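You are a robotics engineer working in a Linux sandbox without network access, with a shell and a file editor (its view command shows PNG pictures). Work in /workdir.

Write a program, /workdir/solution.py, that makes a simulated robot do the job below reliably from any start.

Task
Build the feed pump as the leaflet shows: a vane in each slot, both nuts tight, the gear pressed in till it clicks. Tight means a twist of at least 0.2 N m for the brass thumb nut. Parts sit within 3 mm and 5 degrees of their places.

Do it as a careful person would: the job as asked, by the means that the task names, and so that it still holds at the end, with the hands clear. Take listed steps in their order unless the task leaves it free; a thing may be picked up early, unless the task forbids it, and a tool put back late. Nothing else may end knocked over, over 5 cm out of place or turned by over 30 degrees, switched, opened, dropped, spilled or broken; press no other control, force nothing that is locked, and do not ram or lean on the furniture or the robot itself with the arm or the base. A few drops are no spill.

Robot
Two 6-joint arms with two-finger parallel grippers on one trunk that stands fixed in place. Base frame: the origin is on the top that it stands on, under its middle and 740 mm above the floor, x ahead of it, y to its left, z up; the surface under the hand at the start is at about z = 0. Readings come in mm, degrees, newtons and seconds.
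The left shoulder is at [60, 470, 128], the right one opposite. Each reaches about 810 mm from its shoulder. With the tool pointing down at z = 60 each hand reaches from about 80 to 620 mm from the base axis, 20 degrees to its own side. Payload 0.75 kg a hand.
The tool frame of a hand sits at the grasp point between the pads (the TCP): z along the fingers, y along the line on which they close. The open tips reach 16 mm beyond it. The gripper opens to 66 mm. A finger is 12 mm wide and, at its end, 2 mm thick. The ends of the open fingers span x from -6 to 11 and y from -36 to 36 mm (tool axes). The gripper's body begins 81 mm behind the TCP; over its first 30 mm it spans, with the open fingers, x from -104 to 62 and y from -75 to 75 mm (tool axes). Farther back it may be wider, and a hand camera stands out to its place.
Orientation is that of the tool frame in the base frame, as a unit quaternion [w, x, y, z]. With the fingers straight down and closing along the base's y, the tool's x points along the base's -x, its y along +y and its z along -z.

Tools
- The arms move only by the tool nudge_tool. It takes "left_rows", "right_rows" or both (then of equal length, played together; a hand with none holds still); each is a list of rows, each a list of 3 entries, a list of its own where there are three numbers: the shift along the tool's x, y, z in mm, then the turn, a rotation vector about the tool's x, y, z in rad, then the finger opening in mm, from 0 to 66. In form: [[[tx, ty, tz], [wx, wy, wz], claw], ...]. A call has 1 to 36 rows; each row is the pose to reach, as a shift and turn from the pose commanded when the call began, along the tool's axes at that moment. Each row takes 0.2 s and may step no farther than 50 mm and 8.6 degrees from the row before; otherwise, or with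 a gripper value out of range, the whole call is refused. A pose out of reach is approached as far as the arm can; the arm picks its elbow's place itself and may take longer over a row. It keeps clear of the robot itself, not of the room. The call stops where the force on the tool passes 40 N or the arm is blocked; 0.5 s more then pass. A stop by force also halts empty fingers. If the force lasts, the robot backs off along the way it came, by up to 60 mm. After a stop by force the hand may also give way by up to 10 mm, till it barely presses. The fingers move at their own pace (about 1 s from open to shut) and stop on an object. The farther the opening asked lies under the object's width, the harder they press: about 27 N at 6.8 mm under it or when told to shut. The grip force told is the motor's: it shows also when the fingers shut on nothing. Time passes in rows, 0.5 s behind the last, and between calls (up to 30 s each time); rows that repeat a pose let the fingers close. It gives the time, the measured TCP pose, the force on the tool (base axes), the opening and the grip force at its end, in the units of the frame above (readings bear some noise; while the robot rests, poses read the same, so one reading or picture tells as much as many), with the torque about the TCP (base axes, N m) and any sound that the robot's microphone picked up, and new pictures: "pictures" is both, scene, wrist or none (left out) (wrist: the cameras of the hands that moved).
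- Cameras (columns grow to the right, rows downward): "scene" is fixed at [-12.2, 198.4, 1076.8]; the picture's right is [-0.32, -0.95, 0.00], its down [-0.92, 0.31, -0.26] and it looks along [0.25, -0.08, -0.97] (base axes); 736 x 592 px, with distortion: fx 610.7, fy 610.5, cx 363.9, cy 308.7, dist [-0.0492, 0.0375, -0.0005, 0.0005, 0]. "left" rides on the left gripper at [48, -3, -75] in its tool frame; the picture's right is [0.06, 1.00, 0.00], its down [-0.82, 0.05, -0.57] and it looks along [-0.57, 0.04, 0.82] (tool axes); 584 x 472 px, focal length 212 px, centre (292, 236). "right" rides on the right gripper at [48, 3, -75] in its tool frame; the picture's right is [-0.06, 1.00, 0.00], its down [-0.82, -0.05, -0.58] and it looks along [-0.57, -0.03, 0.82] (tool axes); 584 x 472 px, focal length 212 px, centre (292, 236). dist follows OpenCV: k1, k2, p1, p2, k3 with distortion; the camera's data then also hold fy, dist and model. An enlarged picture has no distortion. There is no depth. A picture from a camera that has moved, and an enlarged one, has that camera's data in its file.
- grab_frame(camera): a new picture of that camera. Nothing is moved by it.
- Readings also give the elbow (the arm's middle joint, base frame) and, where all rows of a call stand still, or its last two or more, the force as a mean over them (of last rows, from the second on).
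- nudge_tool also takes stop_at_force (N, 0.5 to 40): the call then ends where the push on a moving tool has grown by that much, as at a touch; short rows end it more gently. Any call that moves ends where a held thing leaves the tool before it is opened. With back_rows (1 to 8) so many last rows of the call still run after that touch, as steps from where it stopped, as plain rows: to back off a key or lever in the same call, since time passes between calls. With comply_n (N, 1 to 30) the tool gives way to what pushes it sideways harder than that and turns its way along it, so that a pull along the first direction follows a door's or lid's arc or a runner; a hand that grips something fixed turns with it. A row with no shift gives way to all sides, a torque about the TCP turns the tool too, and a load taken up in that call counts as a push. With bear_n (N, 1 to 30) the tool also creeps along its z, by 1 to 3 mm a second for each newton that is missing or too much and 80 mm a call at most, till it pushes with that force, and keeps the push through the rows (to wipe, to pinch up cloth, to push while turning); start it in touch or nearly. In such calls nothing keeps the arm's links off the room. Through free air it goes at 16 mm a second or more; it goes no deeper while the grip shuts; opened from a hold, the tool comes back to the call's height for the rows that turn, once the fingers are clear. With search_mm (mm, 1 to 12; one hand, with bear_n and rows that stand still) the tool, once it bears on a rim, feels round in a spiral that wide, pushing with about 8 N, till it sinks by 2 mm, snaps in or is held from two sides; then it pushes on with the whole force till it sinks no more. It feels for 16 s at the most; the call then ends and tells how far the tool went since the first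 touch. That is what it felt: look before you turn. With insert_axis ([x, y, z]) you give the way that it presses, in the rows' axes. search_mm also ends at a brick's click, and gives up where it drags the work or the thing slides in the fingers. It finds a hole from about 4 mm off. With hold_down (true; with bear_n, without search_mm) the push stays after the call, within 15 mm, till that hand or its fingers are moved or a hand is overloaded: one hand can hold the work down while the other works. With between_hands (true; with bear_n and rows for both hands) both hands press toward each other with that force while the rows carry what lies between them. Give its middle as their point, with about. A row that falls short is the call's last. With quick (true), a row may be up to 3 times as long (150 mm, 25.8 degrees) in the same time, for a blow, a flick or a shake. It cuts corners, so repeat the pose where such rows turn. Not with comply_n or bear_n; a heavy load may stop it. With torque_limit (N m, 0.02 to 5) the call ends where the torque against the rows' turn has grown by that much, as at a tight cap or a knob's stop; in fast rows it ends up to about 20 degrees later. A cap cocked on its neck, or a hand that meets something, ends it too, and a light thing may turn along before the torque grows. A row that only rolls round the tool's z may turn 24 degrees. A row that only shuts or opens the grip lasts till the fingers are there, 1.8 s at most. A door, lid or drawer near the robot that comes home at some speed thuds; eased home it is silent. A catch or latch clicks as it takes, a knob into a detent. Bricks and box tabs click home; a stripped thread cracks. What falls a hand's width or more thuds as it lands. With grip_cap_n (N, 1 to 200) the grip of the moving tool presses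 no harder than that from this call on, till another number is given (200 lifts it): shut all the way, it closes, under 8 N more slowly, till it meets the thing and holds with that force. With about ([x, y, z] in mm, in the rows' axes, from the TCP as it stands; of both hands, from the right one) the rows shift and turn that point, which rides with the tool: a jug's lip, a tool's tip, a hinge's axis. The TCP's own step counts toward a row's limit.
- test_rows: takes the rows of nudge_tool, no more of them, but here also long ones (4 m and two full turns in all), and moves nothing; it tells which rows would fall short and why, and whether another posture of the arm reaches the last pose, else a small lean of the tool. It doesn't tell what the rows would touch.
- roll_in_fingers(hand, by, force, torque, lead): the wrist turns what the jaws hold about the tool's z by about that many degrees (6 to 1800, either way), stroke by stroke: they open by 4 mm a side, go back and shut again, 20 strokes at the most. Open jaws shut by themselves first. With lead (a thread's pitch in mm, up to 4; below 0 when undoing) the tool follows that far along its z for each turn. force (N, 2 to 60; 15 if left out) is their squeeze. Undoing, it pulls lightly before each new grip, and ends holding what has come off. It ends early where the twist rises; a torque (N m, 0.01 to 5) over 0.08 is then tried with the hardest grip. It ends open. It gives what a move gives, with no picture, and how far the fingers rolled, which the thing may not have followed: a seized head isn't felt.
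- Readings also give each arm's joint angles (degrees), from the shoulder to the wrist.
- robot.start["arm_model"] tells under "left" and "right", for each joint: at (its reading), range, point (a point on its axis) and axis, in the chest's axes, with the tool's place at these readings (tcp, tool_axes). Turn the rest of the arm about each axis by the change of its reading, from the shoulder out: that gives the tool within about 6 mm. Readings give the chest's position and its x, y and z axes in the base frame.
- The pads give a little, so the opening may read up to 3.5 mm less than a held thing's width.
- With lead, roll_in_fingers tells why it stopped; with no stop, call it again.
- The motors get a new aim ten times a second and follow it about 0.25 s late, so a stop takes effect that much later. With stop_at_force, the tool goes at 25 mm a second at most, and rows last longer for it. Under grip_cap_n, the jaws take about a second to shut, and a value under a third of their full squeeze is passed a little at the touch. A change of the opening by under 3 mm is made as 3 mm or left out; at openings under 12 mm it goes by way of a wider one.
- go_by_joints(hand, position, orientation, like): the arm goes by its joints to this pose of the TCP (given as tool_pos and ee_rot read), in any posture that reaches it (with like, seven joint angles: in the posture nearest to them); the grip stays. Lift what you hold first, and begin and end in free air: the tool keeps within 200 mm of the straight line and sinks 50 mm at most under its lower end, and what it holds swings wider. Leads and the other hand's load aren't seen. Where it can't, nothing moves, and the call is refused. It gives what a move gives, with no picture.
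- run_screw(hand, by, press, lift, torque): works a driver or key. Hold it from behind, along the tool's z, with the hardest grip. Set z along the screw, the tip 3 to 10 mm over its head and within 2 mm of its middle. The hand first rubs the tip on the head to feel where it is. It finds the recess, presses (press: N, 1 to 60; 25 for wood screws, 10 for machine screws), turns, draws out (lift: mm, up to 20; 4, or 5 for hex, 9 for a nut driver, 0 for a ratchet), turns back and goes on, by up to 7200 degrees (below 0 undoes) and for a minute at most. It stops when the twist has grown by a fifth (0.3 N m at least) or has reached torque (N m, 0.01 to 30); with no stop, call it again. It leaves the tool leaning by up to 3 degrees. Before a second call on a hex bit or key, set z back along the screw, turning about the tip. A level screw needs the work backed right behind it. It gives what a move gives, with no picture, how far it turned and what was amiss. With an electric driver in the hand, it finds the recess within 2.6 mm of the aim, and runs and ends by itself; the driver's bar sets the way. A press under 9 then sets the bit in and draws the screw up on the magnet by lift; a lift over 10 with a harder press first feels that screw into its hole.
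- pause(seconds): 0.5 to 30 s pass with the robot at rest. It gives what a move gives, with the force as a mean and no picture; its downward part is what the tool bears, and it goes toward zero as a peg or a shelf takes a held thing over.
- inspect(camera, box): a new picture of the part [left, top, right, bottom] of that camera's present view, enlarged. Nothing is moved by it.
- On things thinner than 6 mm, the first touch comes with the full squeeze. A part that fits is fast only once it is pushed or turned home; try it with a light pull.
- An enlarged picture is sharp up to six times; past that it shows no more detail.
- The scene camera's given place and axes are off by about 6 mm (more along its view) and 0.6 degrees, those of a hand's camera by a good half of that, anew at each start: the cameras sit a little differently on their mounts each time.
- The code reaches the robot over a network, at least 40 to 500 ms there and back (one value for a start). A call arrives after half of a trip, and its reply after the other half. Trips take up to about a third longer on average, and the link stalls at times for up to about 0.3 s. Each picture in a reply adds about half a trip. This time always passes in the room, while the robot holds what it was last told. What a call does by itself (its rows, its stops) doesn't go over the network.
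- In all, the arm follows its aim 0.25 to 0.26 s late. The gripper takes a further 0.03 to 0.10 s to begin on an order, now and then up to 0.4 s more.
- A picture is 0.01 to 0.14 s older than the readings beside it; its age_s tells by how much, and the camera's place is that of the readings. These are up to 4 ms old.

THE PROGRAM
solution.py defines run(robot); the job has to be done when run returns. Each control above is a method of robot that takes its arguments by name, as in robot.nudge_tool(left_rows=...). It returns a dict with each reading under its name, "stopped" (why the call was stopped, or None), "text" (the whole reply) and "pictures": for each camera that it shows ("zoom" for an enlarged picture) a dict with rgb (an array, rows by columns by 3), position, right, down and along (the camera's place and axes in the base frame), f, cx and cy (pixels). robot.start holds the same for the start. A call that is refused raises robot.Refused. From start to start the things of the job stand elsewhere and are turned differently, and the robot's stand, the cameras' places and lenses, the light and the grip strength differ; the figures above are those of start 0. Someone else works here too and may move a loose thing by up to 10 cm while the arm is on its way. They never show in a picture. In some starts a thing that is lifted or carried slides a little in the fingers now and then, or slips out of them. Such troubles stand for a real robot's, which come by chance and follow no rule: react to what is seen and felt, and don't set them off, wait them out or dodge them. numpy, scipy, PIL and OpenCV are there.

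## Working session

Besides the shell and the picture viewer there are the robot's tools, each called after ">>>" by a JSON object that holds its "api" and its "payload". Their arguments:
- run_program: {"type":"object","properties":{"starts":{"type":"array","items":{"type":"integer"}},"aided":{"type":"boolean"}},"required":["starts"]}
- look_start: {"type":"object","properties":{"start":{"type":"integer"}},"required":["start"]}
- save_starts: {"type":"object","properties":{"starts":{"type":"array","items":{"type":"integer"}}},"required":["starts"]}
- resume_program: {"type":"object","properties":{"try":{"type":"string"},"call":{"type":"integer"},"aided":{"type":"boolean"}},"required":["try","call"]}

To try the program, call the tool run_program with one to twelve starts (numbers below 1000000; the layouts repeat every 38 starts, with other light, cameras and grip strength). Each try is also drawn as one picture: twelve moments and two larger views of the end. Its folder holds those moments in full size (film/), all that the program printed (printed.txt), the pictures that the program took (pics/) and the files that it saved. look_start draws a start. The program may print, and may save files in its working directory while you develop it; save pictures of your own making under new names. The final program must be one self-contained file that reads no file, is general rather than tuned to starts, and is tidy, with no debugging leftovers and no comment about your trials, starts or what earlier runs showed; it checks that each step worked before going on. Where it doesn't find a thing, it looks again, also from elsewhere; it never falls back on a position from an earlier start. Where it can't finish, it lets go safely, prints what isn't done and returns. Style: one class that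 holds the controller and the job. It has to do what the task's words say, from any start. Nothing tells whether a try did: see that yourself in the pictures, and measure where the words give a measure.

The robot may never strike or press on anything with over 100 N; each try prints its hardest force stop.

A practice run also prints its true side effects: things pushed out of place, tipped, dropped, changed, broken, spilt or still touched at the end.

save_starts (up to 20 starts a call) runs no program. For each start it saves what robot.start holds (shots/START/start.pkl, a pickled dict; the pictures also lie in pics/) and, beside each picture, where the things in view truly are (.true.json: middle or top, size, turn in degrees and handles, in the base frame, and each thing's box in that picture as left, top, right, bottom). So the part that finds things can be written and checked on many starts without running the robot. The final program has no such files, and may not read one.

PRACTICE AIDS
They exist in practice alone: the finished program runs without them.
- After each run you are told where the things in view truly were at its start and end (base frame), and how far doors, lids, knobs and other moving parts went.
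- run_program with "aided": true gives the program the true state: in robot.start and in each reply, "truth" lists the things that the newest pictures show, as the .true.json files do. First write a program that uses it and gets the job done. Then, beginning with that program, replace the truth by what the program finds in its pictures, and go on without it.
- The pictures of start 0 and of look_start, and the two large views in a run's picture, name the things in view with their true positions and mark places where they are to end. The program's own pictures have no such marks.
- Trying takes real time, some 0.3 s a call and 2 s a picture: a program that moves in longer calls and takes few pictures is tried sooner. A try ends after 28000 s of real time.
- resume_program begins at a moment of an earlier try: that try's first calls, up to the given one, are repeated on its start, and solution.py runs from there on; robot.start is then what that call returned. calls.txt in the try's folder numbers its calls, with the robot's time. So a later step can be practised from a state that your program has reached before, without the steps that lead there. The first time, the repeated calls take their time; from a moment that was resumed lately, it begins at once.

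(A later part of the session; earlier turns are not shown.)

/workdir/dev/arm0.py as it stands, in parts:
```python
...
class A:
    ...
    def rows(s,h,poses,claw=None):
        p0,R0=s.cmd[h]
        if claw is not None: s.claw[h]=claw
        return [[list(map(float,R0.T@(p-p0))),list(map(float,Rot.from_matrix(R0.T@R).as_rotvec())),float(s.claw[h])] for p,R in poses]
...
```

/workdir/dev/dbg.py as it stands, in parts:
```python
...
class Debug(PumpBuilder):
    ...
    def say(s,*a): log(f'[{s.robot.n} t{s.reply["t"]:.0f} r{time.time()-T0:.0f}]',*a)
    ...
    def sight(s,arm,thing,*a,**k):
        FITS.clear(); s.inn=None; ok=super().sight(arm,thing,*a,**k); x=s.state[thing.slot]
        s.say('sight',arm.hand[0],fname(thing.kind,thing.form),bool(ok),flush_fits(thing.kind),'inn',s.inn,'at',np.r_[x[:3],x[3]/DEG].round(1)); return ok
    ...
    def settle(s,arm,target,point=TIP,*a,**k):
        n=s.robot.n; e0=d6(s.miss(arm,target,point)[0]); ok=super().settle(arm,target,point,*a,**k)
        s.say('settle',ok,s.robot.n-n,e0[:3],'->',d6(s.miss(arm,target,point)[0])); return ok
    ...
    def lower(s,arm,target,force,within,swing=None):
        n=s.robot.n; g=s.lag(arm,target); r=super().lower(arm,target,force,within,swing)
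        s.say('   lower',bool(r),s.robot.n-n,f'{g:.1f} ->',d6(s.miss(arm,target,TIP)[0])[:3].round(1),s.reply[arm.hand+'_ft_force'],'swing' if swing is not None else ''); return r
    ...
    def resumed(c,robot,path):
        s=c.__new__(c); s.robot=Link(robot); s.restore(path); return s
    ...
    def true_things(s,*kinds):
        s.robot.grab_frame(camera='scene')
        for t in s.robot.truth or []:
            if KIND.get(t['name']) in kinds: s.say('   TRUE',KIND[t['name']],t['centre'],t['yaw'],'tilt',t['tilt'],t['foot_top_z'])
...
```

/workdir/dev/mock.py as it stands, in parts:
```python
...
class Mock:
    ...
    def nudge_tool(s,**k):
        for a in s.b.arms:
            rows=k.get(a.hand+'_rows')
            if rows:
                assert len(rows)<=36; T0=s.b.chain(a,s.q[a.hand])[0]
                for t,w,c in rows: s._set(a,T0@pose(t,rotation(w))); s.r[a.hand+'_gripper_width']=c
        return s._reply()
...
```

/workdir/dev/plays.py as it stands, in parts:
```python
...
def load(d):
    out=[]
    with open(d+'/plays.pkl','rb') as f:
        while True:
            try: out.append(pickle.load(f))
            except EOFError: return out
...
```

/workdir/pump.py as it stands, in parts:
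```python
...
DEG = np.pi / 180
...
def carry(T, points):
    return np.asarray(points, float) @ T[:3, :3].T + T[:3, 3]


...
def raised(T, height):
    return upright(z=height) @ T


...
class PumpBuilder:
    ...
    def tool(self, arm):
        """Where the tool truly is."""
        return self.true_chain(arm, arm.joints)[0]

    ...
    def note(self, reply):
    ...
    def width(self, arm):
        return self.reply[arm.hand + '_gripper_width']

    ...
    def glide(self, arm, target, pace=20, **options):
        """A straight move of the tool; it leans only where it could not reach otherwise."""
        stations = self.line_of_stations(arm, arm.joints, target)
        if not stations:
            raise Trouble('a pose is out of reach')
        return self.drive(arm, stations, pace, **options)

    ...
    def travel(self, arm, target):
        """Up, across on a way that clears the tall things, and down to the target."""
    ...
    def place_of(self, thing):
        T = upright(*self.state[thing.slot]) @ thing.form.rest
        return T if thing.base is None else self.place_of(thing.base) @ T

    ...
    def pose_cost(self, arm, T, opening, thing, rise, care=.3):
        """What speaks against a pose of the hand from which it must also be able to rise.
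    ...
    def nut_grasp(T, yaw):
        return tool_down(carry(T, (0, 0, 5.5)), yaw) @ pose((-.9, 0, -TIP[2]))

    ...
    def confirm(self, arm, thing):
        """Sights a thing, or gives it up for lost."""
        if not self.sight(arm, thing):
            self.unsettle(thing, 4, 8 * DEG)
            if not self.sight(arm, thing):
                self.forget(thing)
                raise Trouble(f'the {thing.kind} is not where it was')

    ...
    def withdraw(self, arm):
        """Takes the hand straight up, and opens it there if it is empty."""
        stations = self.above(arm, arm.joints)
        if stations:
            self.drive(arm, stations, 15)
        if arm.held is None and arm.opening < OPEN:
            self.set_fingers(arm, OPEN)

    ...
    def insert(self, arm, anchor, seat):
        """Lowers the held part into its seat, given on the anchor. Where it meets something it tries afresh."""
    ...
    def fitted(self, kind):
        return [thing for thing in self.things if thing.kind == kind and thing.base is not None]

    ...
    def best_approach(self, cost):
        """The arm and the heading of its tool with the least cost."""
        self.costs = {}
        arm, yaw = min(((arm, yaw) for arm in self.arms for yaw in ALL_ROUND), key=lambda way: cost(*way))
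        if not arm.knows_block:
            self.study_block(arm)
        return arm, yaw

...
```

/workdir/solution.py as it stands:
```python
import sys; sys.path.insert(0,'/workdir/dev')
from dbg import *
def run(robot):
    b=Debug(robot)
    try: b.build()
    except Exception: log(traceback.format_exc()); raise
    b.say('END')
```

```bash
cd /workdir && grep -nE "PLAN|TROUBLE|STOP|lower|settle" runs/032_start78/log.txt | tail -42 | cut -c1-220
```

```text
224:[341 t612 r354]    lower False 2 22.2 -> [ -1.5  -2.3 -22.1] [-2.0, -4.1, 27.8] 
225:[341 t612 r354] TROUBLE RuntimeError('the fingers cannot get round the vane')
231:[347 t621 r360] PLAN vane~1 right cost 18.1 pick 10.7 lean -38 open 28 from [ 289. -223.    2.] ('spot', array([138.,   4.,  19.]), np.float64(-1.0)) 1.2s
234:[360 t645 r372] settle False 9 [-1.77  0.32 -8.26] -> [-2.37 -1.48 -7.86 -0.91  0.69 -0.03]
235:[362 t648 r373]    lower False 2 22.0 -> [ -2.6  -1.8 -21.9] [-0.8, -6.6, 25.1] 
236:[362 t648 r373] TROUBLE RuntimeError('the fingers cannot get round the vane')
242:[368 t658 r380] PLAN vane~1 right cost 18.3 pick 10.9 lean -38 open 28 from [ 290. -222.    2.] ('spot', array([138.,   4.,  19.]), np.float64(-1.0)) 1.1s
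245:[380 t680 r391] settle False 8 [-0.93 -0.68 -7.36] -> [-1.4  -2.04 -6.92 -1.23  0.5  -0.24]
246:[382 t683 r392]    lower False 2 21.1 -> [ -1.5  -2.3 -21. ] [-1.3, -5.8, 28.3] 
247:[382 t683 r392] TROUBLE RuntimeError('the fingers cannot get round the vane')
253:[388 t693 r399] PLAN vane~1 right cost 18.3 pick 10.8 lean -38 open 28 from [ 290. -221.    2.] ('spot', array([138.,   4.,  19.]), np.float64(-1.0)) 1.2s
256:[399 t714 r409] settle False 7 [-1.07 -0.65 -6.93] -> [-1.36 -1.35 -6.36 -0.77  0.44 -0.3 ]
257:[401 t717 r410]    lower False 2 20.5 -> [ -1.6  -1.9 -20.7] [-1.1, -6.7, 28.0] 
258:[401 t717 r410] TROUBLE RuntimeError('the fingers cannot get round the vane')
264:[407 t727 r417] PLAN vane~1 right cost 18.1 pick 10.6 lean -38 open 28 from [ 289. -221.    2.] ('spot', array([138.,   4.,  19.]), np.float64(-1.0)) 1.2s
267:[418 t748 r427] settle False 7 [-0.84 -0.74 -6.38] -> [-1.28 -1.57 -6.36 -0.78  0.25 -0.07]
268:[420 t751 r429]    lower False 2 20.5 -> [ -1.6  -1.9 -20.2] [-3.2, -5.5, 27.5] 
269:[420 t751 r429] TROUBLE RuntimeError('the fingers cannot get round the vane')
275:[426 t761 r435] PLAN vane~1 right cost 18.2 pick 10.7 lean -38 open 28 from [ 289. -222.    2.] ('spot', array([138.,   4.,  19.]), np.float64(-1.0)) 1.1s
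278:[436 t781 r450] settle False 6 [-1.01 -0.38 -5.88] -> [-1.19 -1.51 -6.01 -0.93  0.16 -0.08]
279:[437 t783 r451]    lower False 1 20.2 -> [ -1.6  -1.9 -20. ] [-3.2, -6.4, 28.0] 
280:[437 t783 r451] TROUBLE RuntimeError('the fingers cannot get round the vane')
286:[443 t793 r458] PLAN vane~1 right cost 18.1 pick 10.7 lean -38 open 28 from [ 289. -222.    2.] ('spot', array([138.,   4.,  19.]), np.float64(-1.0)) 1.1s
289:[453 t813 r468] settle False 6 [-1.41 -1.05 -5.96] -> [-1.4  -1.67 -5.86 -0.9   0.23 -0.1 ]
290:[455 t816 r470]    lower False 2 20.1 -> [ -1.6  -2.1 -19.5] [-0.8, -5.3, 26.7] 
291:[455 t816 r470] TROUBLE RuntimeError('the fingers cannot get round the vane')
297:[461 t826 r477] PLAN vane~1 right cost 18.1 pick 10.6 lean -38 open 28 from [ 289. -221.    2.] ('spot', array([138.,   4.,  19.]), np.float64(-1.0)) 1.1s
300:[471 t846 r488] settle False 6 [-0.44 -0.53 -4.71] -> [-1.   -1.26 -4.62 -0.35  0.15 -0.21]
301:[472 t848 r489]    lower False 1 18.8 -> [ -1.3  -1.8 -18.4] [-2.8, -6.4, 26.6] 
302:[472 t848 r489] TROUBLE RuntimeError('the fingers cannot get round the vane')
308:[478 t858 r496] PLAN vane~1 right cost 18.4 pick 11.0 lean -38 open 28 from [ 290. -222.    2.] ('spot', array([138.,   4.,  19.]), np.float64(-1.0)) 1.0s
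311:[488 t878 r507] settle False 6 [-0.78 -0.5  -4.56] -> [-1.14 -1.59 -4.7  -0.75  0.02 -0.11]
312:[489 t880 r508]    lower False 1 18.9 -> [ -1.5  -1.9 -18.6] [-2.6, -5.2, 27.5] 
313:[489 t880 r508] TROUBLE RuntimeError('the fingers cannot get round the vane')
319:[495 t890 r514] PLAN vane~1 right cost 18.3 pick 10.8 lean -38 open 28 from [ 290. -222.    2.] ('spot', array([138.,   4.,  19.]), np.float64(-1.0)) 1.1s
322:[505 t910 r523] settle False 6 [-1.08 -0.11 -4.38] -> [-0.85 -1.17 -4.39 -0.84 -0.12  0.09]
323:[506 t912 r524]    lower False 1 18.6 -> [ -1.   -1.6 -18.2] [-3.2, -6.8, 26.9] 
324:[506 t912 r524] TROUBLE RuntimeError('the fingers cannot get round the vane')
330:[512 t922 r531] PLAN vane~1 right cost 18.3 pick 10.9 lean -38 open 28 from [ 290. -222.    2.] ('spot', array([138.,   4.,  19.]), np.float64(-1.0)) 1.0s
333:[522 t942 r540] settle False 6 [-0.65 -0.43 -3.77] -> [-0.8  -1.23 -3.7  -0.67 -0.04 -0.26]
334:[523 t944 r541]    lower False 1 17.9 -> [ -1.2  -1.5 -17.5] [-2.4, -5.8, 27.1] 
335:[523 t944 r541] TROUBLE RuntimeError('the fingers cannot get round the vane')
```

```bash
cd /workdir && ls runs/032_start77/film runs/032_start78/film; sed -n 196,203p runs/032_start77/log.txt | cut -c1-200; sed -n 1,400p runs/032_start78/log.txt | grep -n -B12 -m1 "cannot get" | cut -c1-200; ls shots/1/pics shots/2/pics; cat shots/2/pics/000_scene.true.json | python -c "
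import json,sys
for t in json.load(sys.stdin)['things']: print(t['name'],t['centre'],t['size'],t['yaw'],t['tilt'])"
```

```text
runs/032_start77/film:
00_0s.png
01_34s.png
02_59s.png
03_96s.png
04_138s.png
05_177s.png
06_250s.png
07_311s.png
08_439s.png
09_626s.png
10_702s.png
11_818s.png

runs/032_start78/film:
00_0s.png
01_34s.png
02_74s.png
03_109s.png
04_158s.png
05_222s.png
06_288s.png
07_413s.png
08_569s.png
09_703s.png
10_821s.png
11_953s.png
[274 t429 r270] STEP fit_part vane
[274 t429 r272] PLAN vane left cost 26.5 pick 23.6 lean 20 open 21 from [40. 53. -0.] direct 1.9s
[277 t439 r278] sight l vane True #98 score 0.80 seen 1.00 inn [-1.35 -1.4   1.01 -0.02  0.25  0.45] at [ 39.3  52.8  -0.  152.3]
[280 t441 r279] sight l vane True #99 score 0.81 seen 1.00 inn [ 0.17 -0.13  0.82  0.11  0.   -0.07] at [ 39.3  52.7  -0.  152.2]
[292 t450 r283] settle False 12 [ -3.44   0.68 -71.99] -> [ -1.21   0.88 -43.53   0.83  -0.01   0.38]
[294 t451 r283]    lower False 2 61.6 -> [ -1.2   0.9 -61.5] [0.4, 0.0, 1.5] 
[294 t451 r283] TROUBLE RuntimeError('the fingers cannot get round the vane')
[294 t451 r283] CHECKPOINT 09
202-[295 t532 r310] settle True 4 [-0.15  0.32 -2.22] -> [-0.    0.06  0.3  -0.09 -0.13 -0.1 ]
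203-[297 t535 r312]    lower True 2 9.7 -> [ 0.5 -0.4 -0.8] [-1.0, 1.1, -0.7] swing
204-[298 t537 r314]    lower True 1 4.4 -> [-0.3  0.4  0.8] [0.4, 0.2, -0.2] 
205-[303 t544 r318] sight l block True #101 score 0.67 seen 0.77 inn [-0.32  0.56  0.15  0.18  0.22  0.1 ] at [253.  115.2  -0.2 -91.9]
206-[304 t544 r319] seated vane True
207-[304 t544 r319] CHECKPOINT 09
208-[304 t544 r319] STEP fit_part vane
209-[304 t544 r320] PLAN vane~1 right cost 18.5 pick 11.0 lean -38 open 28 from [ 290. -221.    2.] ('spot', array([138.,   4.,  19.]), np.float64(-1.0)) 1.2s
210-[307 t555 r324] sight r vane~1 True #102 score 0.89 seen 1.00 inn [-0.01 -1.17 -0.47 -1.94 -3.3   0.1 ] at [ 280.4 -219.6   -0.   167. ]
211-[309 t558 r326] sight r vane~1 True #103 score 0.91 seen 1.00 inn [ 0.06 -0.26  0.14 -1.7  -1.59  0.03] at [ 280.4 -219.8   -0.   167. ]
212-[318 t572 r333] settle False 9 [-1.48 -1.84 -9.29] -> [-1.47 -2.34 -9.05 -0.91  0.74 -0.32]
213-[320 t575 r334]    lower False 2 23.3 -> [ -1.5  -2.4 -23.1] [-1.6, -2.6, 25.8] 
214:[320 t575 r334] TROUBLE RuntimeError('the fingers cannot get round the vane')
shots/1/pics:
000_left.json
000_left.png
000_left.true.json
000_right.json
000_right.png
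000_right.true.json
000_scene.json
000_scene.png
000_scene.true.json

shots/2/pics:
000_left.json
000_left.png
000_left.true.json
000_right.json
000_right.png
000_right.true.json
000_scene.json
000_scene.png
000_scene.true.json
feed pump block [254.0, 116.0, 41.0] [164.0, 72.0, 82.0] -92.0 0
bronze wear plate [351.0, 233.0, 15.0] [96.0, 56.0, 5.0] -86.0 0
pump liner [282.0, -58.0, 10.0] [96.0, 56.0, 20.0] -81.0 0
pump rotor [192.0, -15.0, 20.0] [42.0, 42.0, 39.0] -53.0 0
pump vane [75.0, -221.0, 10.0] [12.0, 5.0, 19.0] -29.0 0
pump vane [138.0, -181.0, 10.0] [12.0, 5.0, 19.0] -154.0 0
pump vane [127.0, -90.0, 10.0] [12.0, 5.0, 19.0] -173.0 0
pump vane [279.0, -221.0, 3.0] [12.0, 5.0, 19.0] 77.0 90
pump cover [125.0, 189.0, 5.0] [96.0, 56.0, 10.0] -83.0 0
brass thumb nut [196.0, -98.0, 8.0] [26.0, 26.0, 15.0] 173.0 0
brass thumb nut [384.0, -167.0, 8.0] [26.0, 26.0, 15.0] -16.0 0
drive gear [256.0, -369.0, 21.0] [35.0, 35.0, 42.0] 164.0 0
shaft rack [320.0, -200.0, 13.0] [132.0, 52.0, 26.0] -90.0 0
vane rack [254.0, -204.0, 6.0] [144.0, 32.0, 12.0] -93.0 0
plate rest [351.0, 233.0, 6.0] [80.0, 48.0, 12.0] -86.0 0
leaflet [544.0, 77.0, 133.0] [420.0, 193.0, 265.0] -98.0 0
```

View /workdir/runs/032_start78/film/10_821s.png

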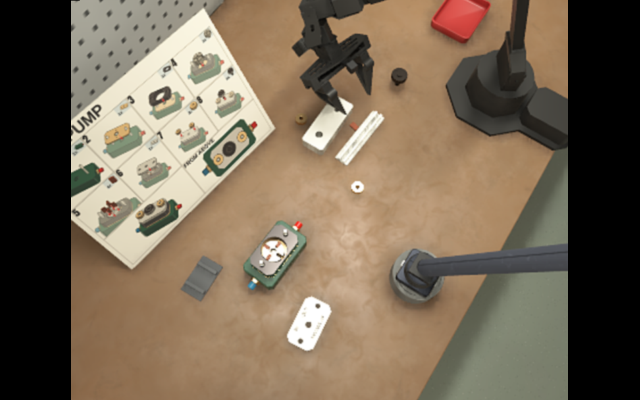

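View /workdir/shots/2/pics/000_scene.png

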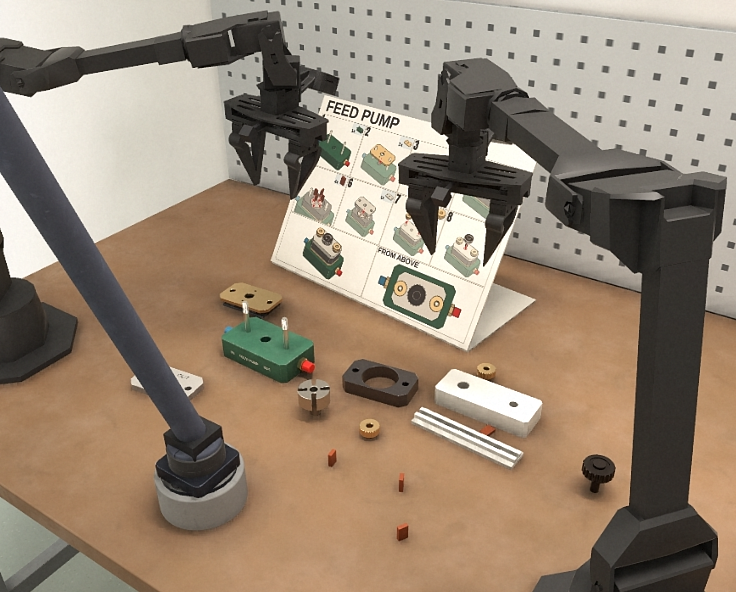

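View /workdir/runs/032_start77/film/10_702s.png

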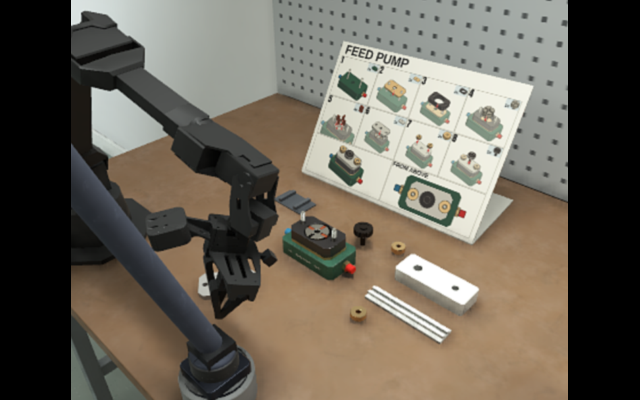

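```bash
cd /workdir && for s in 84 95; do echo == $s; sed -n '/STEP tighten/,$p' runs/032_start$s/log.txt | grep -vE "CHECKPOINT" | cut -c1-210 | head -64; done; grep roll_in runs/032_start84/calls.txt | head
```

```text
== 84
[404 t698 r473] STEP tighten
[406 t702 r476] sight r block True #124 score 0.68 seen 0.52 inn [-0.18 -0.34 -0.16 -0.34  0.49  0.11] at [318.3 -41.   -0.2 -90.7]
[407 t702 r476] sight r nut True #125 score 0.80 seen 1.00 inn [-0.8   0.13  1.82  0.16 -0.03 -0.  ] at [38.1 -0.3 74.4 90. ]
[408 t705 r477] settle True 0 [ 0.43 -0.19 -0.56] -> [ 0.43 -0.19 -0.56 -0.19  0.05 -0.15]
[410 t709 r479]    lower True 2 16.6 -> [-0.  -0.  -0.7] [1.5, 2.3, 1.1] 
[410 t709 r479] settle True 0 [-0.03 -0.04 -0.72] -> [-0.03 -0.04 -0.72 -0.19  0.17 -0.11]
[416 t842 r651] sight r block True #126 score 0.66 seen 0.52 inn [-0.43 -0.15 -0.04  0.38  0.25  0.1 ] at [318.2 -41.6  -0.2 -90.6]
[417 t842 r652] sight r nut True #127 score 0.83 seen 1.00 inn [-0.4   0.96  3.05  0.05 -0.19  0.  ] at [37.4 -0.6 69.4 -0. ]
[417 t842 r652] seated nut True
[417 t842 r652] STEP tighten
[419 t846 r654] sight r block True #128 score 0.68 seen 0.53 inn [-0.22  0.08 -0.35 -0.33  0.4   0.04] at [318.3 -41.4  -0.2 -90.6]
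[420 t846 r654] sight r nut True #129 score 0.81 seen 1.00 inn [-0.11  0.07  0.87  0.09  0.1  -0.  ] at [37.4 -0.7 69.8 -0. ]
[422 t850 r656] settle True 1 [ 0.64  0.06 -3.2 ] -> [ 0.06  0.02 -0.74  0.1  -0.08 -0.07]
[424 t854 r657]    lower True 2 16.7 -> [-0.4 -1.  -0.8] [1.3, 2.5, 0.9] 
[430 t863 r661] settle False 6 [-0.45 -1.   -0.79] -> [-0.73  0.34  0.15 -0.14 -0.09 -0.07]
   STOP 431 roll_in_fingers the twist at the wrist rose to the torque asked for
[434 t933 r754] sight r block True #130 score 0.60 seen 0.65 inn [ 0.28 -0.84  0.14  0.23  0.24 -0.07] at [318.9 -42.5  -0.2 -90.7]
[435 t933 r755] sight r nut True #131 score 0.85 seen 1.00 inn [ 0.36  0.63  1.11  0.36 -0.58  0.  ] at [37.1 -0.4 67.1  0.1]
[435 t933 r755] seated nut True
[436 t935 r756] STEP fit_part nut
[436 t935 r756] PLAN nut left cost 1.7 pick 0.8 lean 10 open 42 from [118.  75.   0.] direct 0.6s
[439 t947 r761] sight l nut True #132 score 0.79 seen 1.00 inn [ 0.85  1.1   1.38  0.35 -0.1  -0.  ] at [119.3  75.5   0.   11.2]
[441 t950 r763] sight l nut True #133 score 0.80 seen 1.00 inn [ 0.06  0.38 -0.3   0.46 -0.14 -0.  ] at [119.3  75.6   0.   11.2]
[442 t952 r763] settle True 1 [-0.78  1.24  0.88] -> [ 0.03 -0.58  0.97 -0.43  0.03  0.23]
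[445 t957 r765]    lower True 3 19.3 -> [-0.3  0.3 -0.3] [0.3, -0.6, -0.6] 
[445 t957 r765] settle True 0 [-0.28  0.26 -0.28] -> [-0.28  0.26 -0.28  0.04  0.06  0.06]
[446 t958 r766] closed 24.4
[449 t964 r770] sight l block True #134 score 0.76 seen 0.51 inn [ 0.63  0.8  -0.14  0.21 -0.11  0.06] at [319.1 -42.5  -0.2 -90.7]
[451 t967 r772] held nut True #135 score 0.81 seen 0.87 change [ 0.3  -0.03  0.04  0.12  0.47 -0.02] w 24.4
[452 t967 r773] sight l block True #136 score 0.78 seen 0.34 inn [ 0.02  0.6  -0.26  0.46  0.1  -0.08] at [319.2 -42.5  -0.2 -90.7]
[454 t970 r774] sight l block True #137 score 0.85 seen 0.30 inn [ 0.23  0.38  0.11 -0.09 -0.15  0.08] at [319.1 -42.5  -0.2 -90.7]
[454 t970 r774] settle True 0 [-0.16  0.04 -0.7 ] -> [-0.16  0.04 -0.7  -0.44 -0.15  0.12]
[456 t974 r779]    lower True 2 10.7 -> [ 0.4 -1.  -0.1] [1.2, -1.5, 4.3] swing
[456 t974 r779]    lower True 0 1.8 -> [ 0.4 -1.  -1.8] [1.2, -1.5, 4.3] 
[461 t980 r783] sight l block True #138 score 0.73 seen 0.42 inn [ 0.24  0.2   0.8  -0.23 -0.27  0.09] at [319.1 -42.4  -0.2 -90.7]
[462 t980 r784] sight l nut True #139 score 0.84 seen 1.00 inn [-0.33  0.66  1.66  0.02 -0.37  0.  ] at [-37.2  -0.1  74.4 120. ]
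[462 t980 r784] seated nut True
[462 t980 r784] STEP tighten
[465 t993 r790] sight r block True #140 score 0.82 seen 0.35 inn [ 0.24  0.57 -0.64  0.4   0.42 -0.14] at [319.  -42.3  -0.2 -90.8]
[466 t993 r791] sight r nut True #141 score 0.82 seen 1.00 inn [-0.65 -0.03  2.27 -0.39  0.36 -0.  ] at [-37.2  -0.2  74.4 120. ]
[467 t996 r791] settle True 0 [-0.85 -0.06 -0.39] -> [-0.85 -0.06 -0.39 -0.05  0.04  0.11]
[469 t1000 r793]    lower True 2 16.4 -> [-0.1  1.3  0.8] [-2.4, -4.7, -2.3] 
[470 t1001 r793] settle True 1 [-0.13  1.35  0.77] -> [-0.24  0.3  -0.34 -0.05  0.01  0.14]
   STOP 471 roll_in_fingers the grip shut on nothing
[475 t1042 r825] sight r block True #142 score 0.79 seen 0.15 inn [-0.33  1.34 -1.43 -0.25  0.48 -0.06] at [319.1 -41.8  -0.2 -90.8]
[476 t1042 r826] sight r nut True #143 score 0.81 seen 1.00 inn [-0.12 -0.84  8.32 -0.2  -0.13 -0.  ] at [-37.2  -0.3  73.3   0. ]
[476 t1042 r826] seated nut True
[477 t1045 r826] STEP tighten
[479 t1049 r829] sight r block True #144 score 0.76 seen 0.36 inn [-0.5   0.42 -0.29  0.34  0.39 -0.14] at [319.1 -42.3  -0.2 -90.9]
[480 t1049 r830] sight r nut True #145 score 0.83 seen 1.00 inn [-0.38 -0.25  1.72 -0.42  0.22  0.  ] at [-37.1  -0.4  73.9  -0. ]
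[482 t1054 r831] settle True 1 [-0.97 -0.99 -1.09] -> [-0.75 -0.65 -1.1  -0.23  0.21 -0.11]
[484 t1057 r832]    lower True 2 17.1 -> [0.6 1.  0.9] [-0.8, -2.1, -0.9] 
[485 t1059 r833] settle True 1 [0.58 1.02 0.9 ] -> [ 0.55  0.19  0.58  0.12 -0.12  0.04]
   STOP 489 roll_in_fingers the grip shut on nothing
[493 t1326 r1049] sight r block True #146 score 0.78 seen 0.31 inn [-0.96 -1.31 -0.81  0.46  0.46  0.67] at [318.7 -43.7  -0.2 -90.3]
[494 t1326 r1049] sight r nut False #147 score 0.24 seen 1.00 inn None at [-37.1  -0.4  73.9   0. ]
[494 t1326 r1049] seated nut False
[496 t1331 r1052] sight r block True #148 score 0.70 seen 0.42 inn [-0.27  0.15 -0.37 -0.06  0.02 -0.35] at [318.5 -43.5  -0.2 -90.4]
[497 t1331 r1052] sight r nut False #149 score 0.16 seen 1.00 inn None at [-37.1  -0.4  73.9   0. ]
[497 t1331 r1052] seated nut False
[499 t1336 r1055] sight r block True #150 score 0.74 seen 0.47 inn [ 0.25 -1.62  3.82 -2.7  -1.67  0.06] at [318.  -43.1  -0.2 -90.4]
[500 t1336 r1056] sight r nut True #151 score 0.80 seen 1.00 inn [ 0.24 -0.79 -5.78  0.22  0.2  -0.  ] at [-36.5  -0.4  69.4  -0. ]
[500 t1336 r1056] seated nut True
[500 t1336 r1056] STEP tighten
== 95
[347 t569 r354] STEP tighten
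[351 t585 r360] sight l block True #120 score 0.82 seen 0.34 inn [ 0.16  0.27 -0.36 -0.28 -0.33 -0.06] at [337.3  37.1  -0.2 124.1]
[352 t585 r361] sight l nut True #121 score 0.84 seen 1.00 inn [ 0.59  0.34  1.78 -0.02  0.02 -0.  ] at [-37.1   0.3  74.4 -90. ]
[354 t589 r362] settle True 1 [0.26 0.97 1.76] -> [ 0.3   0.63  1.79  0.   -0.06 -0.05]
[356 t592 r364]    lower True 2 14.2 -> [-0.5  0.2  1.4] [1.8, -4.9, 1.6] 
[360 t598 r366] settle True 4 [-0.46  0.21  1.44] -> [-0.2  -0.33  0.23  0.02  0.05 -0.02]
[365 t673 r447] sight l block True #122 score 0.64 seen 0.56 inn [-0.4  -0.57 -0.86 -0.74  0.03  0.39] at [337.   37.7  -0.2 124.4]
[366 t673 r447] sight l nut True #123 score 0.84 seen 1.00 inn [ 0.48 -0.94  6.5   0.27  0.3  -0.  ] at [-37.8   0.4  72.   -0. ]
[366 t673 r447] seated nut True
[366 t673 r447] STEP tighten
[368 t677 r450] sight l block True #124 score 0.83 seen 0.34 inn [ 0.31 -0.47 -0.06 -0.59  0.01 -0.38] at [337.1  37.6  -0.2 124.2]
[369 t677 r450] sight l nut True #125 score 0.85 seen 1.00 inn [ 0.04  0.12  2.15  0.08 -0.12 -0.  ] at [-37.8   0.4  72.8  -0. ]
[371 t681 r452] settle True 1 [-1.15  0.67 -1.23] -> [-0.18  0.44 -1.34  0.07  0.23  0.1 ]
[373 t685 r453]    lower True 2 17.3 -> [-0.3 -1.8  2.8] [1.2, -2.5, -0.4] 
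[378 t693 r456] settle True 5 [-0.34 -1.82  2.76] -> [-0.06  0.34 -0.55  0.16  0.04 -0.05]
[386 t958 r753] sight l block True #126 score 0.64 seen 0.56 inn [-0.67  0.2  -0.74 -0.65 -0.24  0.37] at [336.2  38.6  -0.2 124.6]
[387 t958 r754] sight l nut True #127 score 0.85 seen 1.00 inn [ 0.44 -0.33  1.42  0.32  0.29 -0.  ] at [-38.2   0.3  68.   -0. ]
[387 t958 r754] seated nut True
[387 t958 r754] STEP tighten
[389 t962 r756] sight l block True #128 score 0.89 seen 0.33 inn [ 0.14  0.48 -1.9  -0.16 -1.16 -0.4 ] at [336.   38.6  -0.2 124.4]
[390 t962 r757] sight l nut True #129 score 0.85 seen 1.00 inn [ 0.87  0.08  0.57  0.03  0.15 -0.  ] at [-38.4  -0.1  68.3  -0.1]
[391 t964 r757] settle True 0 [-0.32  0.32 -1.42] -> [-0.32  0.32 -1.42  0.16  0.    0.08]
[393 t968 r759]    lower True 2 17.4 -> [ 0.  -0.3  0.3] [-1.6, 1.7, -0.6] 
[393 t968 r759] settle True 0 [ 0.01 -0.32  0.26] -> [ 0.01 -0.32  0.26 -0.05 -0.04  0.1 ]
   STOP 394 roll_in_fingers it turns too hard, or the strokes slip, at about 0.21 N m
[397 t1009 r800] sight l block True #130 score 0.67 seen 0.51 inn [-0.23 -5.23 -1.76  0.36 -0.68 -2.55] at [335.3  33.1  -0.2 121.8]
[398 t1009 r800] sight l nut True #131 score 0.82 seen 1.00 inn [ 0.48  1.36  1.12  0.01  0.18 -0.  ] at [-37.9  -0.7  68.5  -0.1]
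[398 t1009 r800] seated nut True
[398 t1009 r801] STEP tighten
[400 t1014 r803] sight l block True #132 score 0.88 seen 0.34 inn [-0.3   0.08 -0.01 -0.44  0.72 -0.2 ] at [335.5  33.3  -0.2 121.8]
[401 t1014 r803] sight l nut True #133 score 0.84 seen 1.00 inn [-0.19 -0.43  0.72  0.12 -0.17  0.  ] at [-37.9  -0.5  68.7  -0.1]
[402 t1016 r804] settle True 0 [-0.4   0.04 -0.08] -> [-0.4   0.04 -0.08 -0.03 -0.02 -0.08]
[403 t1018 r805]    lower True 1 16.1 -> [-1.1 -0.4 -1.7] [3.6, -3.0, 0.8] 
[405 t1021 r806] settle True 2 [-1.11 -0.38 -1.71] -> [-0.24 -0.45 -0.48  0.   -0.05 -0.09]
   STOP 406 roll_in_fingers the twist at the wrist rose to the torque asked for
[409 t1063 r840] sight l block True #134 score 0.75 seen 0.52 inn [-0.1  -3.11 -1.31  0.46 -0.38  0.07] at [335.   29.4  -0.2 121.9]
[410 t1063 r840] sight l nut True #135 score 0.80 seen 1.00 inn [ 0.43  0.45  2.6   0.09  0.1  -0.  ] at [-37.8  -0.6  67.1   0.1]
[410 t1063 r840] seated nut True
[410 t1063 r840] STEP fit_part nut
[410 t1063 r841] PLAN nut right cost 3.7 pick 2.0 lean 20 open 42 from [ 141. -295.    0.] direct 0.5s
[413 t1075 r846] sight r nut True #136 score 0.81 seen 1.00 inn [-0.32  2.39  0.07 -0.1   0.26 -0.  ] at [ 140.4 -293.    -0.    -4.4]
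[415 t1078 r848] sight r nut True #137 score 0.82 seen 1.00 inn [-0.17  0.55 -0.1  -0.08  0.16 -0.  ] at [ 140.1 -293.    -0.    -4.7]
[415 t1078 r848] settle True 0 [-0.27 -0.47 -0.68] -> [-0.27 -0.47 -0.68 -0.43 -0.12 -0.39]
[419 t1085 r850]    lower True 4 22.2 -> [-0.2 -0.7 -0.7] [0.5, 1.3, 0.7] 
[419 t1085 r850] settle True 0 [-0.2  -0.75 -0.7 ] -> [-0.2  -0.75 -0.7  -0.2   0.    0.09]
[420 t1087 r851] closed 24.5
[423 t1094 r855] sight r block True #138 score 0.75 seen 0.41 inn [ 0.72 -0.17 -1.77 -0.48  0.63 -0.08] at [335.2  29.3  -0.2 121.7]
[425 t1096 r857] held nut True #139 score 0.81 seen 0.88 change [ 0.35  0.03  0.14 -0.06  0.3   0.02] w 24.5
[426 t1096 r858] sight r block True #140 score 0.67 seen 0.58 inn [-0.46 -1.29  0.92 -0.58  0.13 -0.03] at [335.1  29.4  -0.2 121.7]
[428 t1098 r860] sight r block True #141 score 0.80 seen 0.33 inn [-0.37 -0.08  0.24  0.18  0.59  0.08] at [335.3  29.3  -0.2 121.7]
[431 t1103 r862] settle True 3 [ 0.57 -0.57  1.92] -> [ 0.05 -0.1   0.64  0.14  0.29  0.04]
[433 t1107 r866]    lower False 2 9.4 -> [ 0.5 -0.1 -6. ] [-4.0, -5.6, 2.9] swing
[436 t1110 r869] held nut True #142 score 0.81 seen 0.89 change [ 0.03 -0.    0.06 -0.06  0.63  0.02] w 24.5
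[437 t1110 r870] sight r block True #143 score 0.61 seen 0.55 inn [-0.4  -0.24  0.44 -0.03 -0.16  0.01] at [334.8  29.2  -0.2 121.8]
[439 t1113 r871] sight r block True #144 score 0.69 seen 0.41 inn [ 0.09 -0.05  0.69  0.06  0.04 -0.04] at [334.9  29.2  -0.2 121.7]
[443 t1119 r875] settle True 4 [ 0.49 -0.37  0.22] -> [-0.03 -0.25 -1.16  0.39 -0.28 -0.22]
[444 t1121 r877]    lower True 1 11.2 -> [ 0.6  1.  -1.6] [-0.4, -2.1, -0.9] swing
[445 t1122 r879]    lower True 1 3.3 -> [ 0.9  0.3 -1.6] [-1.0, -1.7, 0.4] 
[450 t1128 r883] sight r block True #145 score 0.87 seen 0.28 inn [ 0.2   0.12 -0.36  0.07  0.36 -0.03] at [334.9  29.2  -0.2 121.7]
[451 t1128 r884] sight r nut True #146 score 0.78 seen 1.00 inn [-0.81 -0.72  1.82  0.05 -0.05 -0.  ] at [ 37.1   0.3  74.4 -90. ]
[451 t1128 r884] seated nut True
[451 t1128 r884] STEP tighten
[454 t1141 r889] sight l block True #147 score 0.84 seen 0.34 inn [ 1.58  0.15 -0.92  0.22 -1.81 -0.03] at [334.6  29.1  -0.2 121.7]
[455 t1141 r890] sight l nut True #148 score 0.82 seen 1.00 inn [1.67 0.76 2.27 0.03 0.17 0.  ] at [ 37.2  -0.4  74.4 -90. ]
411 774.3 s roll_in_fingers
412 837.6 s roll_in_fingers
431 929.4 s roll_in_fingers
471 1037.5 s roll_in_fingers
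486 1124.1 s roll_in_fingers
487 1185.9 s roll_in_fingers
488 1300.4 s roll_in_fingers
489 1321.0 s roll_in_fingers
507 1441.9 s roll_in_fingers
524 1517.0 s roll_in_fingers
```

```bash
cd /workdir && grep -n CHECKPOINT runs/032_start84/log.txt | tail -12 | tr '\n' ';'; echo; grep -n CHECKPOINT runs/032_start95/log.txt | tail -12 | tr '\n' ';'; echo; python - <<'E'
import pickle,numpy as np
s=pickle.load(open('shots/1/start.pkl','rb'))
m=s['arm_model']['right']; print(m['range']); print(np.round(m['axis'],3)); print(np.round(m['point'],1)); print(m['tcp'],m['tool_axes'],m['at'])
E
sed -n 1,30p dev/exp_stack.py; cat dev/mock.py
```

```text
167:[245 t434 r262] CHECKPOINT 07;185:[276 t490 r293] CHECKPOINT 08;204:[315 t561 r334] CHECKPOINT 09;248:[403 t696 r472] CHECKPOINT 10;258:[417 t842 r652] CHECKPOINT 11;269:[435 t933 r755] CHECKPOINT 12;288:[462 t980 r784] CHECKPOINT 13;299:[476 t1042 r826] CHECKPOINT 14;316:[500 t1336 r1056] CHECKPOINT 15;327:[512 t1447 r1123] CHECKPOINT 16;338:[528 t1520 r1175] CHECKPOINT 17;357:[564 t1578 r1212] CHECKPOINT 18;
194:[268 t439 r269] CHECKPOINT 08;213:[303 t499 r307] CHECKPOINT 09;237:[347 t569 r354] CHECKPOINT 10;247:[366 t673 r447] CHECKPOINT 11;257:[387 t958 r754] CHECKPOINT 12;268:[398 t1009 r801] CHECKPOINT 13;279:[410 t1063 r840] CHECKPOINT 14;303:[451 t1128 r884] CHECKPOINT 15;313:[465 t1222 r949] CHECKPOINT 16;323:[480 t1391 r1106] CHECKPOINT 17;334:[494 t1459 r1153] CHECKPOINT 18;363:[541 t1533 r1207] CHECKPOINT 19;
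[[-175.0, 175.0], [-104.0, 70.0], [0.0, 0.0], [2.0, 178.0], [-175.0, 175.0], [-105.0, 126.0], [-175.0, 175.0]]
[[ 0.     0.     1.   ]
 [-0.798  0.603  0.   ]
 [ 0.     0.     0.   ]
 [-0.798  0.603  0.   ]
 [ 0.586  0.774  0.239]
 [-0.798  0.603  0.   ]
 [-0.009 -0.012 -1.   ]]
[[  60.  -470.   -48. ]
 [  60.  -470.     0. ]
 [  60.  -470.     0. ]
 [ 165.9 -330.   250.5]
 [ 283.  -175.2  298.3]
 [ 341.6  -97.7  322.2]
 [ 340.6  -98.9  217.4]]
[339.8, -100.1, 122.5] [[-1.0, -0.0016, 0.0086], [-0.0017, 0.9999, -0.0117], [-0.0085, -0.0117, -0.9999]] [52.89, 23.79, 0.0, 52.4, 0.02, 104.67, 52.76]
import sys; sys.path.insert(0,'/workdir/dev')
from dbg import *
def tip_pose(p,yaw,lean=0): return tool_down(p,yaw,lean)@pose(-TIP)
GR=dict(plate=(56,-2,-3),liner=(56,7,-3),cover=(56,1.8,-3),rotor=(42,29,0),vane=(5,11.5,0),nut=(26,4,2.5),gear=(35,31,0))
def pick(b,L,t,yaws):
    w,zt,back=GR[t.kind]; P=b.place_of(t)
    G=lambda yaw,z=0:tip_pose(carry(b.place_of(t),(0,0,zt+z)),yaw)@pose((back,0,0))
    ok=[y for y in yaws if b.solve(L,G(y)) is not None]
    if not ok: return False
    d=min(ok,key=lambda y:abs(b.solve(L,G(y))[5]))-heading(P); Y=lambda:heading(b.place_of(t))+d
    L.opening=min(66,w+16)
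    b.travel(L,G(Y(),70)); b.sight(L,t); b.glide(L,G(Y(),t.form.top-zt+10)); 
    if not b.sight(L,t): return False
    b.glide(L,G(Y())); b.settle(L,G(Y()),within=(.8,1,1*DEG))
    b.set_fingers(L,0); b.say('closed',b.width(L),b.reply['left_grasp_force'],d6(b.miss(L,G(Y()),TIP)[0]))
    L.held=t; L.grip=inverse(b.tool(L))@b.place_of(t); L.grip[1,3]=0
    b.glide(L,raised(b.tool(L),40)); b.sight_held(L); return True
def insert(b,L,anchor,seats,entry,depths,side=0):
    t=L.held; goal=lambda S,z,y=0:b.place_of(anchor)@S@pose((0,y,z))@inverse(L.grip)
    S=min([S for S in seats if b.solve(L,goal(S,entry)) is not None],key=lambda S:abs(b.solve(L,goal(S,entry))[5]))
    if side: b.travel(L,goal(S,entry+50,side)); b.sight(L,anchor)
    b.travel(L,goal(S,entry+12)); b.sight_held(L); b.sight(L,anchor)
    pt=L.grip[:3,3]; b.glide(L,goal(S,entry+3),8); b.sight(L,anchor); b.settle(L,goal(S,entry+2.5),pt); b.checkpoint(t.kind+str(t.number))
    for z in depths:
        b.glide(L,goal(S,z),5,free=False); e=d6(b.miss(L,goal(S,z),pt)[0]); b.say('down',z,e,b.reply['left_ft_force'])
        if e[2]<-4: break
    return S
def leave(b,L,anchor,S,extra=8):
    t=L.held; b.set_fingers(L,b.width(L)+extra); L.held=None; b.put(t,b.place_of(anchor)@S,.5,1*DEG)
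    b.glide(L,raised(b.tool(L),40)); b.set_fingers(L,66); b.sight(L,t); b.true_things(t.kind if t.kind!='vane' else 'x'); b.snap(L,t.kind+str(t.number),b.surroundings(b.get('liner'),b.place_of(b.get('liner')),5))
"""kinematic stand-in to smoke test scripts"""
import sys,pickle,runpy,os; sys.path.insert(0,'/workdir')
from pump import *
class Mock:
    class Refused(Exception): pass
    def __init__(s,n):
        s.start=pickle.load(open(f'/workdir/shots/{n}/start.pkl','rb')); s.b=PumpBuilder(Record(start=s.start)); s.r=dict(s.start); s.q={a.hand:a.zero.copy() for a in s.b.arms}
    def _set(s,a,T):
        q=s.b.iterate(a,T,s.q[a.hand]); assert q is not None; s.q[a.hand]=q
    def _reply(s):
        for a in s.b.arms:
            q=s.q[a.hand]-JOINT_SAG.sum(0); T=s.b.chain(a,q)[0]; h=a.hand
            s.r.update({h+'_tool_pos':T[:3,3].tolist(),h+'_ee_rot':to_quaternion(T[:3,:3]),h+'_joint angles':np.insert(q/DEG,2,0).tolist()})
        return dict(s.r)
    def nudge_tool(s,**k):
        for a in s.b.arms:
            rows=k.get(a.hand+'_rows')
            if rows:
                assert len(rows)<=36; T0=s.b.chain(a,s.q[a.hand])[0]
                for t,w,c in rows: s._set(a,T0@pose(t,rotation(w))); s.r[a.hand+'_gripper_width']=c
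        return s._reply()
    def go_by_joints(s,hand,position,orientation,like):
        s.q[hand]=np.array(like)[JOINTS]*DEG; return s._reply()
    def pause(s,seconds): return s._reply()
if __name__=='__main__':
    os.makedirs('/tmp/mock',exist_ok=True); os.chdir('/tmp/mock'); runpy.run_path('/workdir/solution.py')['run'](Mock(int(sys.argv[1]))); print('mock ok')
```

```bash
cd /workdir && cat > dev/exp_twist.py <<'E'
import sys; sys.path.insert(0,'/workdir/dev')
from dbg import *
CP='/workdir/runs/032_start95/cp_10.pkl'
def twist(b,arm,rows,**k):
    r=b.note(b.robot.nudge_tool(**{arm.hand+'_rows':[[[0,0,0],[0,0,float(a*DEG)],float(o)] for a,o in rows]},**k))
    arm.aim=arm.aim+np.eye(6)[5]*rows[-1][0]*DEG; arm.opening=rows[-1][1]
    return r
def run(robot):
    b=Debug.resumed(robot,CP); b.note(robot.start)
    nut=b.fitted('nut')[-1]
    arm,yaw=b.best_approach(lambda arm,yaw:max(b.pose_cost(arm,b.nut_grasp(b.place_of(nut),yaw-back*DEG),40,nut,20,1.3) for back in (0,65,130,192)))
    grasp=lambda h=0,y=0:raised(b.nut_grasp(b.place_of(nut),yaw+y),h)
    b.travel(arm,grasp(30)); b.confirm(arm,b.block); b.sight(arm,nut); arm.opening=36
    b.glide(arm,grasp(16),8); b.settle(arm,grasp(16),within=(1,3,DEG)); b.lower(arm,grasp(-4),7,2.5); b.settle(arm,grasp(-4),within=(.6,1,.8*DEG),free=False)
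    h=arm.hand
    def show(tag):
        c=carry(b.tool(arm),(0,0,16))-carry(b.place_of(nut),(0,0,0))
        b.say(tag,'tq',b.reply[h+'_wrist_torque'],'f',b.reply[h+'_ft_force'],'w',b.width(arm),'g',b.reply[h+'_grasp_force'],'lag',((arm.aim-arm.joints)/DEG).round(2),'axis',c.round(1))
    show('start'); b.say(arm.joints/DEG); b.true_things('nut','block')
    for k in range(16):
        twist(b,arm,[(0,23.3)]+[(24*i,23.3) for i in range(1,9)]); show(f'stroke {k}')
        tq=abs(b.reply[h+'_wrist_torque'][2])
        twist(b,arm,[(0,34)]+[(-24*i,34) for i in range(1,9)]); show('   back')
        if k%2 or tq>.09: b.true_things('nut','block')
        if tq>.09 and k>7: break
    twist(b,arm,[(0,0)]); show('hard')
    for k in range(24):
        twist(b,arm,[(1 if k<12 else 3,0)]); show(f'fine {k}')
        if k%4==3: b.true_things('nut','block')
    twist(b,arm,[(-3,0)]); show('unload'); twist(b,arm,[(0,40)]); show('open')
    b.withdraw(arm); b.true_things('nut','block')
E
cp dev/exp_twist.py solution.py
```

```text
(no output)
```

>>> {"api": "resume_program", "payload": {"try": "032_start95", "call": 347, "aided": true}}

```text
start 95: the program ran to its end; ended at 688 s after 74 calls; force stops 0; side effects: none; picture: runs/033_start95/film.png
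truly, at the start (base frame, mm): feed pump block middle [332.0, 38.0, 41.0], turned 124.0 degrees; bronze wear plate middle [459.0, 225.0, 15.0], turned -105.0 degrees; pump liner middle [288.0, 291.0, 10.0], turned -117.0 degrees; pump rotor middle [148.0, -3.0, 20.0], turned -94.0 degrees; pump vane middle [179.0, -58.0, 10.0], turned -61.0 degrees; pump vane middle [442.0, 105.0, 10.0], turned -72.0 degrees; pump vane middle [472.0, -73.0, 10.0], turned -135.0 degrees; pump vane middle [431.0, 19.0, 10.0], turned 147.0 degrees; pump cover middle [121.0, 308.0, 5.0], turned 55.0 degrees; brass thumb nut middle [137.0, -291.0, 8.0], turned 170.0 degrees; brass thumb nut middle [261.0, -320.0, 8.0], turned 21.0 degrees; drive gear middle [448.0, -127.0, 21.0], turned 49.0 degrees; vane rack middle [290.0, -150.0, 6.0], turned -90.0 degrees; shaft rack middle [370.0, -150.0, 13.0], turned -90.0 degrees; leaflet middle [627.0, 36.0, 133.0], turned -94.0 degrees; plate rest middle [459.0, 225.0, 6.0], turned -105.0 degrees
truly, at the end (base frame, mm): feed pump block middle [332.0, 38.0, 41.0], turned 123.0 degrees; bronze wear plate middle [332.0, 38.0, 35.0], turned 123.0 degrees; pump liner middle [332.0, 37.0, 47.0], turned -57.0 degrees; pump rotor middle [334.0, 35.0, 37.0], turned -147.0 degrees; pump vane middle [326.0, 48.0, 47.0], turned -60.0 degrees; pump vane middle [347.0, 44.0, 47.0], turned -146.0 degrees; pump vane middle [321.0, 27.0, 47.0], turned 33.0 degrees; pump cover middle [332.0, 38.0, 62.0], turned 123.0 degrees; brass thumb nut middle [137.0, -291.0, 8.0], turned 170.0 degrees; brass thumb nut middle [352.0, 7.0, 74.0], turned 34.0 degrees; drive gear middle [448.0, -127.0, 21.0], turned 49.0 degrees; shaft rack middle [370.0, -150.0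, 13.0], turned -90.0 degrees; vane rack middle [290.0, -150.0, 6.0], turned -90.0 degrees; leaflet middle [627.0, 36.0, 133.0], turned -94.0 degrees; plate rest middle [459.0, 225.0, 6.0], turned -105.0 degrees; scrap tray middle [275.0, -565.0, 13.0], turned -90.0 degrees
```

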